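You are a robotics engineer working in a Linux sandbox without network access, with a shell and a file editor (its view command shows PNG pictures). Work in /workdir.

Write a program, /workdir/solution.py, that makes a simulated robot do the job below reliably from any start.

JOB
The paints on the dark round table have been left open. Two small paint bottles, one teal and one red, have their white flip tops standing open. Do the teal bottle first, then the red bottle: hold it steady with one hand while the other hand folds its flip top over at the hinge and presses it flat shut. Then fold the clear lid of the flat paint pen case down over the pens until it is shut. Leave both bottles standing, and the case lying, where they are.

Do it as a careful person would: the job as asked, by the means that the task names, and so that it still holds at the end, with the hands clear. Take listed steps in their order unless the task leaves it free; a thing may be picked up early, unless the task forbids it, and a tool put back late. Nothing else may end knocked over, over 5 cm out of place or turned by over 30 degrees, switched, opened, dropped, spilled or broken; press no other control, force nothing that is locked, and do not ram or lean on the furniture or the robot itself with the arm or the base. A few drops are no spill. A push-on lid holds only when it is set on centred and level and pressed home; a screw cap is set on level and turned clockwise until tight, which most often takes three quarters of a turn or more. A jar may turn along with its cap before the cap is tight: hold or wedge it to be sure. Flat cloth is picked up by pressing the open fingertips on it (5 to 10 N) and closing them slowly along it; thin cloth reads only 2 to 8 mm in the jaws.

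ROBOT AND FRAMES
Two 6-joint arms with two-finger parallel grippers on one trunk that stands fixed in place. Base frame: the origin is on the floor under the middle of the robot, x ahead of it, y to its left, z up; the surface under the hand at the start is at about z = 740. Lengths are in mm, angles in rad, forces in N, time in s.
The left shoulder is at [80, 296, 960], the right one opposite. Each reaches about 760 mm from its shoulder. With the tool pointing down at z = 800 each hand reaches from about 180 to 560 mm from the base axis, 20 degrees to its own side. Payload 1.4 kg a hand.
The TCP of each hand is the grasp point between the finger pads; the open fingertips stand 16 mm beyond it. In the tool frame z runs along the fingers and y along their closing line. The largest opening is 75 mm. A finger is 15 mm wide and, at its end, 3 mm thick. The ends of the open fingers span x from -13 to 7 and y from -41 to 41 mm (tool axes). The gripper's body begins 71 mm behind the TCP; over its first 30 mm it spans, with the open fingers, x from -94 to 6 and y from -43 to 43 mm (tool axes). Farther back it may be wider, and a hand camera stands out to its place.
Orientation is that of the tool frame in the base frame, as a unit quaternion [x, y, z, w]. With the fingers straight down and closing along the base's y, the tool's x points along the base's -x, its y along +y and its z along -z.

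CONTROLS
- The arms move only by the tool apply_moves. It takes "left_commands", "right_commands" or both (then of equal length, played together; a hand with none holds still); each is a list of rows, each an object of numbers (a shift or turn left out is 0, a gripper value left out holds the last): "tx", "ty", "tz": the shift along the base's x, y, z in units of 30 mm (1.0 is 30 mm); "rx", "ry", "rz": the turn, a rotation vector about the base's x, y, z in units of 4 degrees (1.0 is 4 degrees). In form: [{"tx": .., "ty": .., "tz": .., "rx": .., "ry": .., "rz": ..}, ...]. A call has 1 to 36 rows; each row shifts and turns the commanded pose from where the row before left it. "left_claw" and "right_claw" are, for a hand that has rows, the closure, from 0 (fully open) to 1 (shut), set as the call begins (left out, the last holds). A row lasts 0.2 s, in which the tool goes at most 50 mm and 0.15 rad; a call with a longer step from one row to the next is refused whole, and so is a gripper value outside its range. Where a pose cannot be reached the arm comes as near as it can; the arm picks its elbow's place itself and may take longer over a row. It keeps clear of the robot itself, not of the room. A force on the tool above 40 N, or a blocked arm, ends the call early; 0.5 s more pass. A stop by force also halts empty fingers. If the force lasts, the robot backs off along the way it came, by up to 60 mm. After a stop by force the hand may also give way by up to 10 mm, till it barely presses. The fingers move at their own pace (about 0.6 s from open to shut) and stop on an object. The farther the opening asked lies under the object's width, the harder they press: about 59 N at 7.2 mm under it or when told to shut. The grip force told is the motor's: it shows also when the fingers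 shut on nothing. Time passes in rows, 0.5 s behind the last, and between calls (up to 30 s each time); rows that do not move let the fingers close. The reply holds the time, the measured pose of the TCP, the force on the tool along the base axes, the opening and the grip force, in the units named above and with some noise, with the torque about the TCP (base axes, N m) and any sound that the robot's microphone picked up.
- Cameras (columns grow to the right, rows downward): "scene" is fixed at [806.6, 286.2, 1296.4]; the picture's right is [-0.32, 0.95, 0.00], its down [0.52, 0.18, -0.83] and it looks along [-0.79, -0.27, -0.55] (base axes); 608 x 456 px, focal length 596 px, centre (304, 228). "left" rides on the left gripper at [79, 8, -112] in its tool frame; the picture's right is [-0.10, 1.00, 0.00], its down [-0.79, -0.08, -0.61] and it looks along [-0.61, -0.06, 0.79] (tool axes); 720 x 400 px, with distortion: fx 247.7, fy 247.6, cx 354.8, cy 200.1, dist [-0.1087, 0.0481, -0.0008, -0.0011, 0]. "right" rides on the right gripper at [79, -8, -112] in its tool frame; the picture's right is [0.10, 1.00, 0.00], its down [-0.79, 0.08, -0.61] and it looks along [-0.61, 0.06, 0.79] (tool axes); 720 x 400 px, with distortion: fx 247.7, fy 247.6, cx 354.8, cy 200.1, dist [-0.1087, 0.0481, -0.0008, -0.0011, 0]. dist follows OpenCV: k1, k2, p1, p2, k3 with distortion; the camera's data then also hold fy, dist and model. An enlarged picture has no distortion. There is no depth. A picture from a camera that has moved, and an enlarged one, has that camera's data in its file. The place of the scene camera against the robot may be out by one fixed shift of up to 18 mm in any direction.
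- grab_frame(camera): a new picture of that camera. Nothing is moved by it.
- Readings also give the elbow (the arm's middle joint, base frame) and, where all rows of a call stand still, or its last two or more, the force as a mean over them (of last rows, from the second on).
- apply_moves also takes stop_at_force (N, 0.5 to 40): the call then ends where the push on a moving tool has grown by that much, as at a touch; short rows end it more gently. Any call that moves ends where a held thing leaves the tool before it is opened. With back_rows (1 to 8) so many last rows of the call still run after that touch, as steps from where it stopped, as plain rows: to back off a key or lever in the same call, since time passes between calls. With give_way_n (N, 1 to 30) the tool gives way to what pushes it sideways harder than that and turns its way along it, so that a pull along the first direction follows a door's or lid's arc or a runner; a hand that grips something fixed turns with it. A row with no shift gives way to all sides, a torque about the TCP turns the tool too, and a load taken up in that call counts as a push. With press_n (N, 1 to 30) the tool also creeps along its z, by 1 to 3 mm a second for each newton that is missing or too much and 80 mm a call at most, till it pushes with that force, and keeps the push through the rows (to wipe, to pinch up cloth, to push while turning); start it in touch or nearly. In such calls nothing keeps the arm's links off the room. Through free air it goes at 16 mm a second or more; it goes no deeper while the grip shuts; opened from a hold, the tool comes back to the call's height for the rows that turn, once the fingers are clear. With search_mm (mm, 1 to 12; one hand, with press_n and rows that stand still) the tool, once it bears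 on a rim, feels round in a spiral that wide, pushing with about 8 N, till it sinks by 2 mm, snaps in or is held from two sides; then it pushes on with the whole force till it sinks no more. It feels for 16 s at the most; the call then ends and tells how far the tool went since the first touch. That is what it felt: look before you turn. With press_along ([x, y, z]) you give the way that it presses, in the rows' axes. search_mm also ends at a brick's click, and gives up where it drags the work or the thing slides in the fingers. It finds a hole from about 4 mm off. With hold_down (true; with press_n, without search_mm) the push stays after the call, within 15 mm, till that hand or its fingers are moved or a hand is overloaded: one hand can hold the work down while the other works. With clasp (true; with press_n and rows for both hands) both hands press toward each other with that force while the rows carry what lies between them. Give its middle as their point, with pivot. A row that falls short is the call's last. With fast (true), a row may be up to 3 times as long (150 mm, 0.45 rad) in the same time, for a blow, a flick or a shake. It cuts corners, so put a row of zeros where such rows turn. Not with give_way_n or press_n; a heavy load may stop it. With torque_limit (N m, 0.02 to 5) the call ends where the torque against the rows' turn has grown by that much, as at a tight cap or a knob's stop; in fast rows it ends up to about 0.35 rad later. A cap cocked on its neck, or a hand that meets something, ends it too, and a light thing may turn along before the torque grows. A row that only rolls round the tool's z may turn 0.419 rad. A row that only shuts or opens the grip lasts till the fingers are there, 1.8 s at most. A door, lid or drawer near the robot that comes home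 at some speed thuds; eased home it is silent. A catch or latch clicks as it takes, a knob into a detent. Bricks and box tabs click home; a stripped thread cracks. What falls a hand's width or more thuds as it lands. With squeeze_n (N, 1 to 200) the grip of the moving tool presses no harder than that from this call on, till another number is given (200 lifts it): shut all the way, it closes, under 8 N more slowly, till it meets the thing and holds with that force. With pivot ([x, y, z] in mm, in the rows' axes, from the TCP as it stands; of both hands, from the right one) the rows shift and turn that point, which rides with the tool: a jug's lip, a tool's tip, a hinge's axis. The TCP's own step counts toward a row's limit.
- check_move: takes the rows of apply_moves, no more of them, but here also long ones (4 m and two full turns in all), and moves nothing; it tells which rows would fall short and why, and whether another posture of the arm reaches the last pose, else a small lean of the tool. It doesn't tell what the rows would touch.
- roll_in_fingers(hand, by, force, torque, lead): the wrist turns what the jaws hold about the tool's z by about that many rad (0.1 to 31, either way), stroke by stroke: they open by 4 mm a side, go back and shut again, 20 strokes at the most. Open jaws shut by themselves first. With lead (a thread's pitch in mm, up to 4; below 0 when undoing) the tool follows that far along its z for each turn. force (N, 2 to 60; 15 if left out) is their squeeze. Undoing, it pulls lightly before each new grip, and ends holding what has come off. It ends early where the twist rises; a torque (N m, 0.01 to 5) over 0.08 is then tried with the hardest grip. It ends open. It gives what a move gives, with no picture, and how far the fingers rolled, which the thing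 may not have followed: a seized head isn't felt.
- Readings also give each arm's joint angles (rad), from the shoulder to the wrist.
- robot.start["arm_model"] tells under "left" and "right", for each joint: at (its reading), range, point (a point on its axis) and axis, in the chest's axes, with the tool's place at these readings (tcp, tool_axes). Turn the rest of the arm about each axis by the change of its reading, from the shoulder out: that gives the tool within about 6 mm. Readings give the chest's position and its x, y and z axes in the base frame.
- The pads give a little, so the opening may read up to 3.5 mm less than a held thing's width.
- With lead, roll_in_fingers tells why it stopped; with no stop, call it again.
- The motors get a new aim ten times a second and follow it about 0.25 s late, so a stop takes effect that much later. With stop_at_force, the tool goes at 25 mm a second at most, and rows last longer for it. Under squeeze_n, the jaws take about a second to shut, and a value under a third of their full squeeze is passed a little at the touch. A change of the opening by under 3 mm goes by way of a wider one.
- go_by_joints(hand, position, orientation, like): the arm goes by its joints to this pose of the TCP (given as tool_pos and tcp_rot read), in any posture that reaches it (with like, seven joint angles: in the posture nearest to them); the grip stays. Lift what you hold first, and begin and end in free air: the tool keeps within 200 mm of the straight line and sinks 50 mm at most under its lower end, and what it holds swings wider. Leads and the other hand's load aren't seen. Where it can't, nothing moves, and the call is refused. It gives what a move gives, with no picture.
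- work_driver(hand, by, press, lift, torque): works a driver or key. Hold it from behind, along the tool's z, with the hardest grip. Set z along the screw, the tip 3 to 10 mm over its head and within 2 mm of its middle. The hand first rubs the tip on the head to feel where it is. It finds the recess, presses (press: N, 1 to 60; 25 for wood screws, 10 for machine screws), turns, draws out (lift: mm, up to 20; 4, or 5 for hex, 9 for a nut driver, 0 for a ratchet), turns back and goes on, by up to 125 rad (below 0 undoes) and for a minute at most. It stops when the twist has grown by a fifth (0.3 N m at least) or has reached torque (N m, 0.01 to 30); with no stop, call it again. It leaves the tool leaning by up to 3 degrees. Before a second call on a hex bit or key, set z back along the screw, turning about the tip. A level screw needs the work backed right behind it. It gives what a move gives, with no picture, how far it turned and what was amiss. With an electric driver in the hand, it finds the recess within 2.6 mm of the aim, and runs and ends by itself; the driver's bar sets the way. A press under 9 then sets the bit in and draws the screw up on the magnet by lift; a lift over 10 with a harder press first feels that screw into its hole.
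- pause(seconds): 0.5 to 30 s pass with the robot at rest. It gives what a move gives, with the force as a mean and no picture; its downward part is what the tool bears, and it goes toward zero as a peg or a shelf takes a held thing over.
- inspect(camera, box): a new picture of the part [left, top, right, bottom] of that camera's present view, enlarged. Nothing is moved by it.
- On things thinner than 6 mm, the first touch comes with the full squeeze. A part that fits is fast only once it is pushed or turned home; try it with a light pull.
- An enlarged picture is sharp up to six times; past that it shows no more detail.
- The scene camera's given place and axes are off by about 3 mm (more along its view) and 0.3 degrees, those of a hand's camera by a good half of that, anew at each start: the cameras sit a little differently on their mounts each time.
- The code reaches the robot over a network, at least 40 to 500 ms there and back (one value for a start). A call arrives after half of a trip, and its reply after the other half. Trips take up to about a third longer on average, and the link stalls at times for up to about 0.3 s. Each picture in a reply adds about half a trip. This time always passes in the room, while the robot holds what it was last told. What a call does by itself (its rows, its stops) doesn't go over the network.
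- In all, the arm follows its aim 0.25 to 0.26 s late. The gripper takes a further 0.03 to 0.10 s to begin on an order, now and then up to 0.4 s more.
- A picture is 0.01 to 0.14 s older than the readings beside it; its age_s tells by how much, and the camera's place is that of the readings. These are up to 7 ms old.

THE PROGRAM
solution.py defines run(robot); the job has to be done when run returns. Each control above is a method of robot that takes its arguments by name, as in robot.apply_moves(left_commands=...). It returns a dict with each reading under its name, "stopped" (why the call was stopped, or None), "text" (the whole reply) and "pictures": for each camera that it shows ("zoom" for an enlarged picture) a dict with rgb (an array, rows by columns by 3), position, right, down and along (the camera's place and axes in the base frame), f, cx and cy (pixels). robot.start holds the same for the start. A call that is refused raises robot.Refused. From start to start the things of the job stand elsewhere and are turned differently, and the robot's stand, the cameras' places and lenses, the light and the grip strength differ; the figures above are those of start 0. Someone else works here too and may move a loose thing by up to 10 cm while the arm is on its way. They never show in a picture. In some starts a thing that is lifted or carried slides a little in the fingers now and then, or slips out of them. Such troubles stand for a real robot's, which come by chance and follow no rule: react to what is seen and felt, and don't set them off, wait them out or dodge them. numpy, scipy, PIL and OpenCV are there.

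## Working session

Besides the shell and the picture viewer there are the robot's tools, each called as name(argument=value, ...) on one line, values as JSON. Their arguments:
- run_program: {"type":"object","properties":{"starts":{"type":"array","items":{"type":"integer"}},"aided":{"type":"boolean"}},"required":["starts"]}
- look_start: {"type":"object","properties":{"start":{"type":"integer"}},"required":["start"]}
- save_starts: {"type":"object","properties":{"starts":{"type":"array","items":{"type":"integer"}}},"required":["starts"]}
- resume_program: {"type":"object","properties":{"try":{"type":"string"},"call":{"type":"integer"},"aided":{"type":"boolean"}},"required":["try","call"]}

Start 0 reads:
time: 0.0
left_tool_pos: [315.2, 236.2, 974.6]
left_tcp_rot: [0.0, 1.0, -0.004, 0.0]
left_wrist_force: [0.7, -0.5, -0.3]
left_torque: [0.03, 0.02, 0.03]
left_finger_gap: 75.0
left_gripper_force: 0.0
left_joint angles: [0.204, 0.126, 0.0, 1.712, 1.3, 1.562, 0.204]
left_elbow: [111.9, 289.6, 1220.2]
right_tool_pos: [271.5, -21.2, 975.7]
right_tcp_rot: [-0.001, 1.0, 0.004, -0.001]
right_wrist_force: [0.4, -0.3, -0.2]
right_torque: [0.01, 0.01, -0.03]
right_finger_gap: 75.1
right_gripper_force: 0.1
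right_joint angles: [0.827, 0.41, 0.0, 1.347, 1.381, 1.564, 0.824]
right_elbow: [144.5, -210.5, 1200.6]
chest position: [-0.2, -0.1, 960.0]
chest axes: [[1.0, -0.0004, 0.0], [0.0004, 1.0, 0.0], [0.0, 0.0, 1.0]]
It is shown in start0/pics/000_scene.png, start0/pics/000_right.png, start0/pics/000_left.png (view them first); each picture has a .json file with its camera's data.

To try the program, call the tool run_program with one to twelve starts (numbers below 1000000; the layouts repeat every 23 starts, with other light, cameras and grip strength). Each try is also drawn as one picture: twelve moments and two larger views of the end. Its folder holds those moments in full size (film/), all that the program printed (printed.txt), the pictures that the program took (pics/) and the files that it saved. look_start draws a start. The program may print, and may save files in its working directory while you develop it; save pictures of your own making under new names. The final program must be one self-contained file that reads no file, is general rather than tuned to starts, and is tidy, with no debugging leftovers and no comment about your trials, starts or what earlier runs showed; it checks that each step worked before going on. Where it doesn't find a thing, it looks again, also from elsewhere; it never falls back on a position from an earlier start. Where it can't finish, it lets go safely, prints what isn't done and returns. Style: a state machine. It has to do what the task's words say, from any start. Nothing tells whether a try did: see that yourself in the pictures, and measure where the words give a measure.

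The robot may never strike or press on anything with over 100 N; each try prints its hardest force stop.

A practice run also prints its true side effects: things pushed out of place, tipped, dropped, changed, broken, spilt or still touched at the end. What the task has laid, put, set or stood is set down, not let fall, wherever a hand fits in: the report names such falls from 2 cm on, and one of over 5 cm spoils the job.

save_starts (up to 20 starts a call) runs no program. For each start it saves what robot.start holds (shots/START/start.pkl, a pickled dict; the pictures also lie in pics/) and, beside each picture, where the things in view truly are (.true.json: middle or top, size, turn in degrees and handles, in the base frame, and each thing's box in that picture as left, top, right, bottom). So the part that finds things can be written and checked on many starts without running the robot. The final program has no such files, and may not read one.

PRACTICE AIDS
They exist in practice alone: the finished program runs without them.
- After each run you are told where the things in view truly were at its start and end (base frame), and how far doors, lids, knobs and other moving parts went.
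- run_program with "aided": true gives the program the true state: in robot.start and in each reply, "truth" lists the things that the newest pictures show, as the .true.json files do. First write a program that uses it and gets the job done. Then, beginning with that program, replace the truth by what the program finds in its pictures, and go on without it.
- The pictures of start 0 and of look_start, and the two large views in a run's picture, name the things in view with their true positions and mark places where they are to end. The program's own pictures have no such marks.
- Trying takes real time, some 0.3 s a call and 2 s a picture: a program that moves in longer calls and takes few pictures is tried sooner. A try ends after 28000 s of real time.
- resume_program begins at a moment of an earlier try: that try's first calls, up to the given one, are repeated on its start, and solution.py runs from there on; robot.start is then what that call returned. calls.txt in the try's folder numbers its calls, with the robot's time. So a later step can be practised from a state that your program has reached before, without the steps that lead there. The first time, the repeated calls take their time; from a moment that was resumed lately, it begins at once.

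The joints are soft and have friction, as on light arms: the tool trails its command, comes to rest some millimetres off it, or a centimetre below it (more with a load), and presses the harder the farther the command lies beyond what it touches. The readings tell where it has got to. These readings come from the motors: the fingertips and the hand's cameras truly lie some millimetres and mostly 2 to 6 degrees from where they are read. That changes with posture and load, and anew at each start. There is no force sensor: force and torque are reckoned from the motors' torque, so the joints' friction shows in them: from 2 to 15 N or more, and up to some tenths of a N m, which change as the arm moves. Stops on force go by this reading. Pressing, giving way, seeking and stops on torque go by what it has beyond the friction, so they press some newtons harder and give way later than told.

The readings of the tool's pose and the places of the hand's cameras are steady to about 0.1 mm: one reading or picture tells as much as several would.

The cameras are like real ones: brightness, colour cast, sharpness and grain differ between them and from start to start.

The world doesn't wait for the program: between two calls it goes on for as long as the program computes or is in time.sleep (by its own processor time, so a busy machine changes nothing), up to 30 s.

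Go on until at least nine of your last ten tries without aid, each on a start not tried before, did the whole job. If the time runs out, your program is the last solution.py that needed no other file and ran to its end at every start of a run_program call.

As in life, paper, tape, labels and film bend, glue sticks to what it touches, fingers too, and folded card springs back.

```bash
cd /workdir; ls -laR . | head -50; cat start0/pics/*.json; nproc; free -g; python3 -c "import cv2, scipy, numpy; print(cv2.__version__, scipy.__version__, numpy.__version__)"; pip list 2>/dev/null
```

```text
.:
total 16
drwxr-xr-x  4 agent agent 4096 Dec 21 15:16 .
drwxr-xr-x 22 root  root  4096 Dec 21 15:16 ..
drwxr-xr-x  2 agent agent 4096 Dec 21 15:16 pics
drwxr-xr-x  3 agent agent 4096 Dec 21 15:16 start0

./pics:
total 8
drwxr-xr-x 2 agent agent 4096 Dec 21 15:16 .
drwxr-xr-x 4 agent agent 4096 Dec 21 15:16 ..

./start0:
total 12
drwxr-xr-x 3 agent agent 4096 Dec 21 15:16 .
drwxr-xr-x 4 agent agent 4096 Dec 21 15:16 ..
drwxr-xr-x 2 agent agent 4096 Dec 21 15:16 pics

./start0/pics:
total 1176
drwxr-xr-x 2 agent agent   4096 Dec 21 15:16 .
drwxr-xr-x 3 agent agent   4096 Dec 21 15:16 ..
-rw-r--r-- 1 agent agent    276 Jan  1  1970 000_left.json
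-rw-r--r-- 1 agent agent 408377 Jan  1  1970 000_left.png
-rw-r--r-- 1 agent agent    274 Jan  1  1970 000_right.json
-rw-r--r-- 1 agent agent 398008 Jan  1  1970 000_right.png
-rw-r--r-- 1 agent agent    194 Jan  1  1970 000_scene.json
-rw-r--r-- 1 agent agent 372683 Jan  1  1970 000_scene.png
{"position": [236.1, 246.5, 1086.2], "right": [0.0979, 0.9952, -0.0074], "down": [0.786, -0.0727, 0.6139], "along": [0.6104, -0.066, -0.7893], "f": 247.7, "cx": 354.8, "cy": 200.1, "fy": 247.6, "dist": [-0.1087, 0.0481, -0.0008, -0.0011, 0], "model": "radial", "age_s": 0.028}{"position": [192.6, -29.2, 1088.8], "right": [-0.0991, 0.995, 0.0098], "down": [0.7869, 0.0723, 0.6127], "along": [0.609, 0.0684, -0.7902], "f": 247.7, "cx": 354.8, "cy": 200.1, "fy": 247.6, "dist": [-0.1087, 0.0481, -0.0008, -0.0011, 0], "model": "radial", "age_s": 0.016}{"position": [806.6, 286.2, 1296.4], "right": [-0.3196, 0.9475, 0.0], "down": [0.5247, 0.177, -0.8327], "along": [-0.789, -0.2661, -0.5538], "f": 596.0, "cx": 304.0, "cy": 228.0, "age_s": 0.033}2
               total        used        free      shared  buff/cache   available
Mem:               3           0           3           0           0           3
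Swap:              0           0           0
4.12.0 1.16.1 2.3.5
```

View /workdir/start0/pics/000_scene.png

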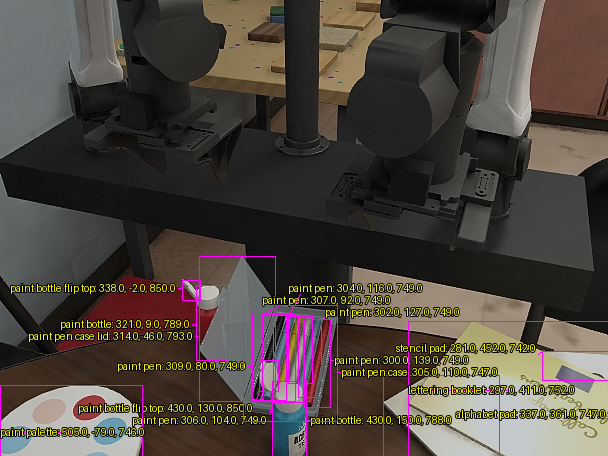

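View /workdir/start0/pics/000_right.png

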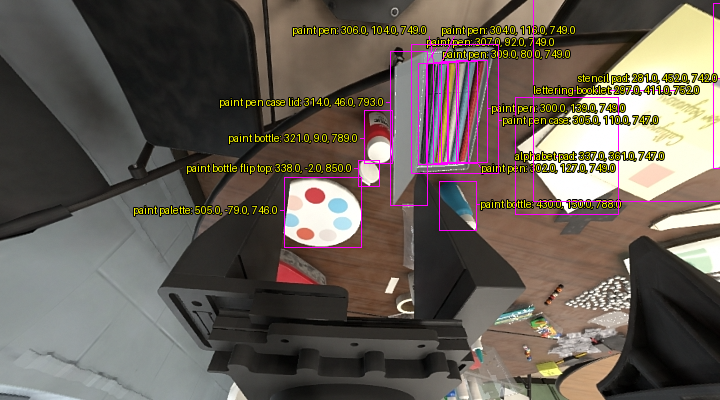

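View /workdir/start0/pics/000_left.png

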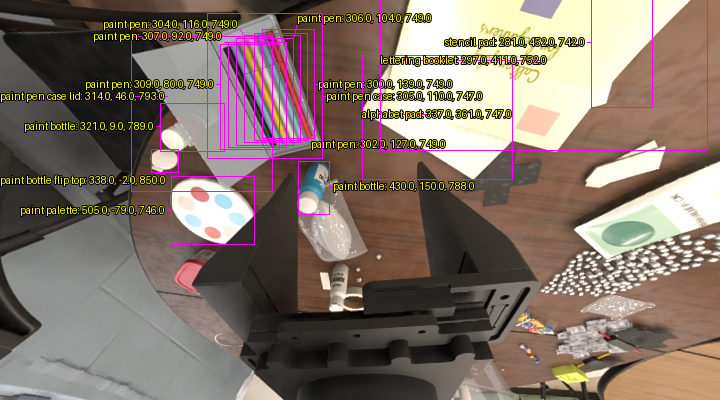

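save_starts(starts=[0,1,2,3,4,5,6,7,8,9,10,11,12,13,14,15,16,17,18,19])

```text
shots/0: start.pkl, pics/000_scene.true.json, pics/000_right.true.json, pics/000_left.true.json
shots/1: start.pkl, pics/000_scene.true.json, pics/000_right.true.json, pics/000_left.true.json
shots/2: start.pkl, pics/000_scene.true.json, pics/000_right.true.json, pics/000_left.true.json
shots/3: start.pkl, pics/000_scene.true.json, pics/000_right.true.json, pics/000_left.true.json
shots/4: start.pkl, pics/000_scene.true.json, pics/000_right.true.json, pics/000_left.true.json
shots/5: start.pkl, pics/000_scene.true.json, pics/000_right.true.json, pics/000_left.true.json
shots/6: start.pkl, pics/000_scene.true.json, pics/000_right.true.json, pics/000_left.true.json
shots/7: start.pkl, pics/000_scene.true.json, pics/000_right.true.json, pics/000_left.true.json
shots/8: start.pkl, pics/000_scene.true.json, pics/000_right.true.json, pics/000_left.true.json
shots/9: start.pkl, pics/000_scene.true.json, pics/000_right.true.json, pics/000_left.true.json
shots/10: start.pkl, pics/000_scene.true.json, pics/000_right.true.json, pics/000_left.true.json
shots/11: start.pkl, pics/000_scene.true.json, pics/000_right.true.json, pics/000_left.true.json
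shots/12: start.pkl, pics/000_scene.true.json, pics/000_right.true.json, pics/000_left.true.json
shots/13: start.pkl, pics/000_scene.true.json, pics/000_right.true.json, pics/000_left.true.json
shots/14: start.pkl, pics/000_scene.true.json, pics/000_right.true.json, pics/000_left.true.json
shots/15: start.pkl, pics/000_scene.true.json, pics/000_right.true.json, pics/000_left.true.json
shots/16: start.pkl, pics/000_scene.true.json, pics/000_right.true.json, pics/000_left.true.json
shots/17: start.pkl, pics/000_scene.true.json, pics/000_right.true.json, pics/000_left.true.json
shots/18: start.pkl, pics/000_scene.true.json, pics/000_right.true.json, pics/000_left.true.json
shots/19: start.pkl, pics/000_scene.true.json, pics/000_right.true.json, pics/000_left.true.json
```

save_starts(starts=[20,21,22,23,24,25,26,27,28,29,30,31,32,33,34,35,36,37,38,39])

```text
shots/20: start.pkl, pics/000_scene.true.json, pics/000_right.true.json, pics/000_left.true.json
shots/21: start.pkl, pics/000_scene.true.json, pics/000_right.true.json, pics/000_left.true.json
shots/22: start.pkl, pics/000_scene.true.json, pics/000_right.true.json, pics/000_left.true.json
shots/23: start.pkl, pics/000_scene.true.json, pics/000_right.true.json, pics/000_left.true.json
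shots/24: start.pkl, pics/000_scene.true.json, pics/000_right.true.json, pics/000_left.true.json
shots/25: start.pkl, pics/000_scene.true.json, pics/000_right.true.json, pics/000_left.true.json
shots/26: start.pkl, pics/000_scene.true.json, pics/000_right.true.json, pics/000_left.true.json
shots/27: start.pkl, pics/000_scene.true.json, pics/000_right.true.json, pics/000_left.true.json
shots/28: start.pkl, pics/000_scene.true.json, pics/000_right.true.json, pics/000_left.true.json
shots/29: start.pkl, pics/000_scene.true.json, pics/000_right.true.json, pics/000_left.true.json
shots/30: start.pkl, pics/000_scene.true.json, pics/000_right.true.json, pics/000_left.true.json
shots/31: start.pkl, pics/000_scene.true.json, pics/000_right.true.json, pics/000_left.true.json
shots/32: start.pkl, pics/000_scene.true.json, pics/000_right.true.json, pics/000_left.true.json
shots/33: start.pkl, pics/000_scene.true.json, pics/000_right.true.json, pics/000_left.true.json
shots/34: start.pkl, pics/000_scene.true.json, pics/000_right.true.json, pics/000_left.true.json
shots/35: start.pkl, pics/000_scene.true.json, pics/000_right.true.json, pics/000_left.true.json
shots/36: start.pkl, pics/000_scene.true.json, pics/000_right.true.json, pics/000_left.true.json
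shots/37: start.pkl, pics/000_scene.true.json, pics/000_right.true.json, pics/000_left.true.json
shots/38: start.pkl, pics/000_scene.true.json, pics/000_right.true.json, pics/000_left.true.json
shots/39: start.pkl, pics/000_scene.true.json, pics/000_right.true.json, pics/000_left.true.json
```

```bash
cd /workdir; cat shots/0/pics/000_right.true.json; echo; python3 -c "
import pickle
d=pickle.load(open('shots/0/start.pkl','rb'))
for k,v in d.items():
    if k=='pictures':
        for c,p in v.items(): print(c,{a:(b if a!='rgb' else b.shape) for a,b in p.items()})
    else: print(k,':',v)
"; ls shots/0/pics
```

```text
{"time_s": 0.0, "things": [{"name": "paint bottle", "centre": [430.0, 150.0, 788.0], "size": [33.0, 31.0, 97.0], "yaw": 180.0, "tilt": 0, "foot_top_z": [740.0, 837.0], "box": [439, 181, 476, 230]}, {"name": "paint bottle flip top", "centre": [430.0, 130.0, 850.0], "handles": [[430.0, 124.0, 864.0]], "moves": "turns", "axis": [1.0, 0.0, 0.0], "pivot": [430.0, 136.0, 838.0], "now": 110.0, "shut_open": [0.0, 150.0]}, {"name": "paint bottle", "centre": [321.0, 9.0, 789.0], "size": [33.0, 31.0, 97.0], "yaw": -124.0, "tilt": 0, "foot_top_z": [740.0, 837.0], "box": [364, 110, 392, 163]}, {"name": "paint bottle flip top", "centre": [338.0, -2.0, 850.0], "handles": [[343.0, -6.0, 864.0]], "moves": "turns", "axis": [0.55, 0.83, 0.0], "pivot": [332.0, 1.0, 838.0], "now": 110.0, "shut_open": [0.0, 150.0], "box": [358, 160, 379, 186]}, {"name": "paint pen case lid", "centre": [314.0, 46.0, 793.0], "handles": [[317.0, 24.0, 833.0]], "moves": "turns", "axis": [0.99, 0.15, 0.0], "pivot": [311.0, 68.0, 756.0], "now": 119.9, "shut_open": [0.0, 170.0], "box": [390, 51, 427, 205]}, {"name": "paint pen", "centre": [300.0, 139.0, 749.0], "size": [140.0, 11.0, 10.0], "yaw": -172.0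, "tilt": 0, "foot_top_z": [744.0, 754.0], "box": [456, 60, 487, 162]}, {"name": "paint pen", "centre": [309.0, 80.0, 749.0], "size": [140.0, 11.0, 10.0], "yaw": -172.0, "tilt": 0, "foot_top_z": [744.0, 754.0], "box": [418, 63, 438, 164]}, {"name": "paint pen", "centre": [302.0, 127.0, 749.0], "size": [140.0, 11.0, 10.0], "yaw": -172.0, "tilt": 0, "foot_top_z": [744.0, 754.0], "box": [448, 61, 477, 163]}, {"name": "paint pen", "centre": [307.0, 92.0, 749.0], "size": [140.0, 11.0, 10.0], "yaw": -172.0, "tilt": 0, "foot_top_z": [744.0, 754.0], "box": [426, 63, 447, 164]}, {"name": "paint pen", "centre": [304.0, 116.0, 749.0], "size": [140.0, 11.0, 10.0], "yaw": -172.0, "tilt": 0, "foot_top_z": [744.0, 754.0], "box": [441, 61, 468, 162]}, {"name": "paint pen", "centre": [306.0, 104.0, 749.0], "size": [140.0, 11.0, 10.0], "yaw": -172.0, "tilt": 0, "foot_top_z": [744.0, 754.0], "box": [433, 62, 458, 163]}, {"name": "alphabet pad", "centre": [337.0, 361.0, 747.0], "size": [210.0, 160.0, 5.0], "yaw": -127.0, "tilt": 0, "foot_top_z": [745.0, 750.0], "box": [515, 97, 618, 214]}, {"name": "paint pen case", "centre": [305.0, 110.0, 747.0], "size": [170.0, 85.0, 15.0], "yaw": -172.0, "tilt": 0, "foot_top_z": [740.0, 755.0], "box": [411, 44, 498, 173]}, {"name": "lettering booklet", "centre": [297.0, 411.0, 752.0], "size": [270.0, 170.0, 5.0], "yaw": -109.0, "tilt": 0, "foot_top_z": [750.0, 755.0], "box": [533, -25, 818, 201]}, {"name": "stencil pad", "centre": [281.0, 452.0, 742.0], "size": [200.0, 170.0, 5.0], "yaw": -167.0, "tilt": 0, "foot_top_z": [740.0, 745.0], "box": [713, 3, 808, 168]}, {"name": "paint palette", "centre": [505.0, -79.0, 746.0], "size": [166.0, 162.0, 12.0], "yaw": 180.0, "tilt": 0, "foot_top_z": [740.0, 752.0], "box": [284, 177, 361, 247]}]}
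stopped : None
text : time: 0.0
left_tool_pos: [315.2, 236.2, 974.6]
left_tcp_rot: [0.0, 1.0, -0.004, 0.0]
left_wrist_force: [0.7, -0.5, -0.3]
left_torque: [0.03, 0.02, 0.03]
left_finger_gap: 75.0
left_gripper_force: 0.0
left_joint angles: [0.204, 0.126, 0.0, 1.712, 1.3, 1.562, 0.204]
left_elbow: [111.9, 289.6, 1220.2]
right_tool_pos: [271.5, -21.2, 975.7]
right_tcp_rot: [-0.001, 1.0, 0.004, -0.001]
right_wrist_force: [0.4, -0.3, -0.2]
right_torque: [0.01, 0.01, -0.03]
right_finger_gap: 75.1
right_gripper_force: 0.1
right_joint angles: [0.827, 0.41, 0.0, 1.347, 1.381, 1.564, 0.824]
right_elbow: [144.5, -210.5, 1200.6]
chest position: [-0.2, -0.1, 960.0]
chest axes: [[1.0, -0.0004, 0.0], [0.0004, 1.0, 0.0], [0.0, 0.0, 1.0]]
time : 0.0
left_tool_pos : [315.2, 236.2, 974.6]
left_tcp_rot : [0.0, 1.0, -0.004, 0.0]
left_wrist_force : [0.7, -0.5, -0.3]
left_torque : [0.03, 0.02, 0.03]
left_finger_gap : 75.0
left_gripper_force : 0.0
left_joint angles : [0.204, 0.126, 0.0, 1.712, 1.3, 1.562, 0.204]
left_elbow : [111.9, 289.6, 1220.2]
right_tool_pos : [271.5, -21.2, 975.7]
right_tcp_rot : [-0.001, 1.0, 0.004, -0.001]
right_wrist_force : [0.4, -0.3, -0.2]
right_torque : [0.01, 0.01, -0.03]
right_finger_gap : 75.1
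right_gripper_force : 0.1
right_joint angles : [0.827, 0.41, 0.0, 1.347, 1.381, 1.564, 0.824]
right_elbow : [144.5, -210.5, 1200.6]
chest position : [-0.2, -0.1, 960.0]
chest axes : [[1.0, -0.0004, 0.0], [0.0004, 1.0, 0.0], [0.0, 0.0, 1.0]]
scene {'position': array([ 806.6,  286.2, 1296.4]), 'right': array([-0.3196,  0.9475,  0.    ]), 'down': array([ 0.5247,  0.177 , -0.8327]), 'along': array([-0.789 , -0.2661, -0.5538]), 'f': 596.0, 'cx': 304.0, 'cy': 228.0, 'age_s': 0.033, 'rgb': (456, 608, 3)}
right {'position': array([ 192.6,  -29.2, 1088.8]), 'right': array([-0.0991,  0.995 ,  0.0098]), 'down': array([0.7869, 0.0723, 0.6127]), 'along': array([ 0.609 ,  0.0684, -0.7902]), 'f': 247.7, 'cx': 354.8, 'cy': 200.1, 'fy': 247.6, 'dist': array([-0.1087,  0.0481, -0.0008, -0.0011,  0.    ]), 'model': 'radial', 'age_s': 0.016, 'rgb': (400, 720, 3)}
left {'position': array([ 236.1,  246.5, 1086.2]), 'right': array([ 0.0979,  0.9952, -0.0074]), 'down': array([ 0.786 , -0.0727,  0.6139]), 'along': array([ 0.6104, -0.066 , -0.7893]), 'f': 247.7, 'cx': 354.8, 'cy': 200.1, 'fy': 247.6, 'dist': array([-0.1087,  0.0481, -0.0008, -0.0011,  0.    ]), 'model': 'radial', 'age_s': 0.028, 'rgb': (400, 720, 3)}
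arm_model : {'left': {'at': [0.20438, 0.12584, 0.0, 1.71252, 1.30097, 1.5619, 0.20455], 'range': [[-2.58309, 3.01942], [-1.53589, 2.05949], [0.0, 0.0], [0.03491, 3.05433], [-1.53589, 1.53589], [0.03491, 3.10669], [-2.05949, 2.05949]], 'point': [[60.0, 300.0, -40.9], [79.6, 295.9, 0.0], [79.6, 295.9, 0.0], [112.0, 289.2, 261.9], [358.9, 238.0, 255.0], [397.8, 230.0, 181.1], [359.1, 237.7, 145.7]], 'axis': [[0.0, 0.0, -1.0], [0.203, 0.9792, 0.0], [0.0, 0.0, 0.0], [0.203, 0.9792, 0.0], [0.203, 0.9792, 0.0], [0.9792, -0.203, 0.0023], [-0.0004, 0.0092, 1.0]], 'slides': [False, False, False, False, False, False, False], 'tcp': [315.2, 236.5, 14.7], 'tool_axes': [[-1.0, -0.0002, -0.0004], [-0.0002, 1.0, -0.0092], [0.0004, -0.0092, -1.0]]}, 'right': {'at': [0.82659, 0.40945, 0.0, 1.34652, 1.38038, 1.56434, 0.82432], 'range': [[-2.58309, 3.01942], [-1.53589, 2.05949], [0.0, 0.0], [0.03491, 3.05433], [-1.53589, 1.53589], [0.03491, 3.10669], [-2.05949, 2.05949]], 'point': [[60.0, -300.0, -40.9], [73.5, -285.3, 0.0], [73.5, -285.3, 0.0], [144.7, -208.0, 242.2], [315.3, -22.7, 256.0], [342.3, 6.7, 182.2], [315.5, -22.1, 146.7]], 'axis': [[0.0, 0.0, 1.0], [-0.7357, 0.6773, 0.0], [0.0, 0.0, 0.0], [-0.7357, 0.6773, 0.0], [-0.7357, 0.6773, 0.0], [-0.6773, -0.7357, -0.0052], [-0.0013, 0.0083, -1.0]], 'slides': [False, False, False, False, False, False, False], 'tcp': [271.4, -21.1, 15.8], 'tool_axes': [[-1.0, -0.0024, 0.0012], [-0.0024, 1.0, 0.0083], [-0.0013, 0.0083, -1.0]]}}
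000_left.json
000_left.png
000_left.true.json
000_right.json
000_right.png
000_right.true.json
000_scene.json
000_scene.png
000_scene.true.json
```

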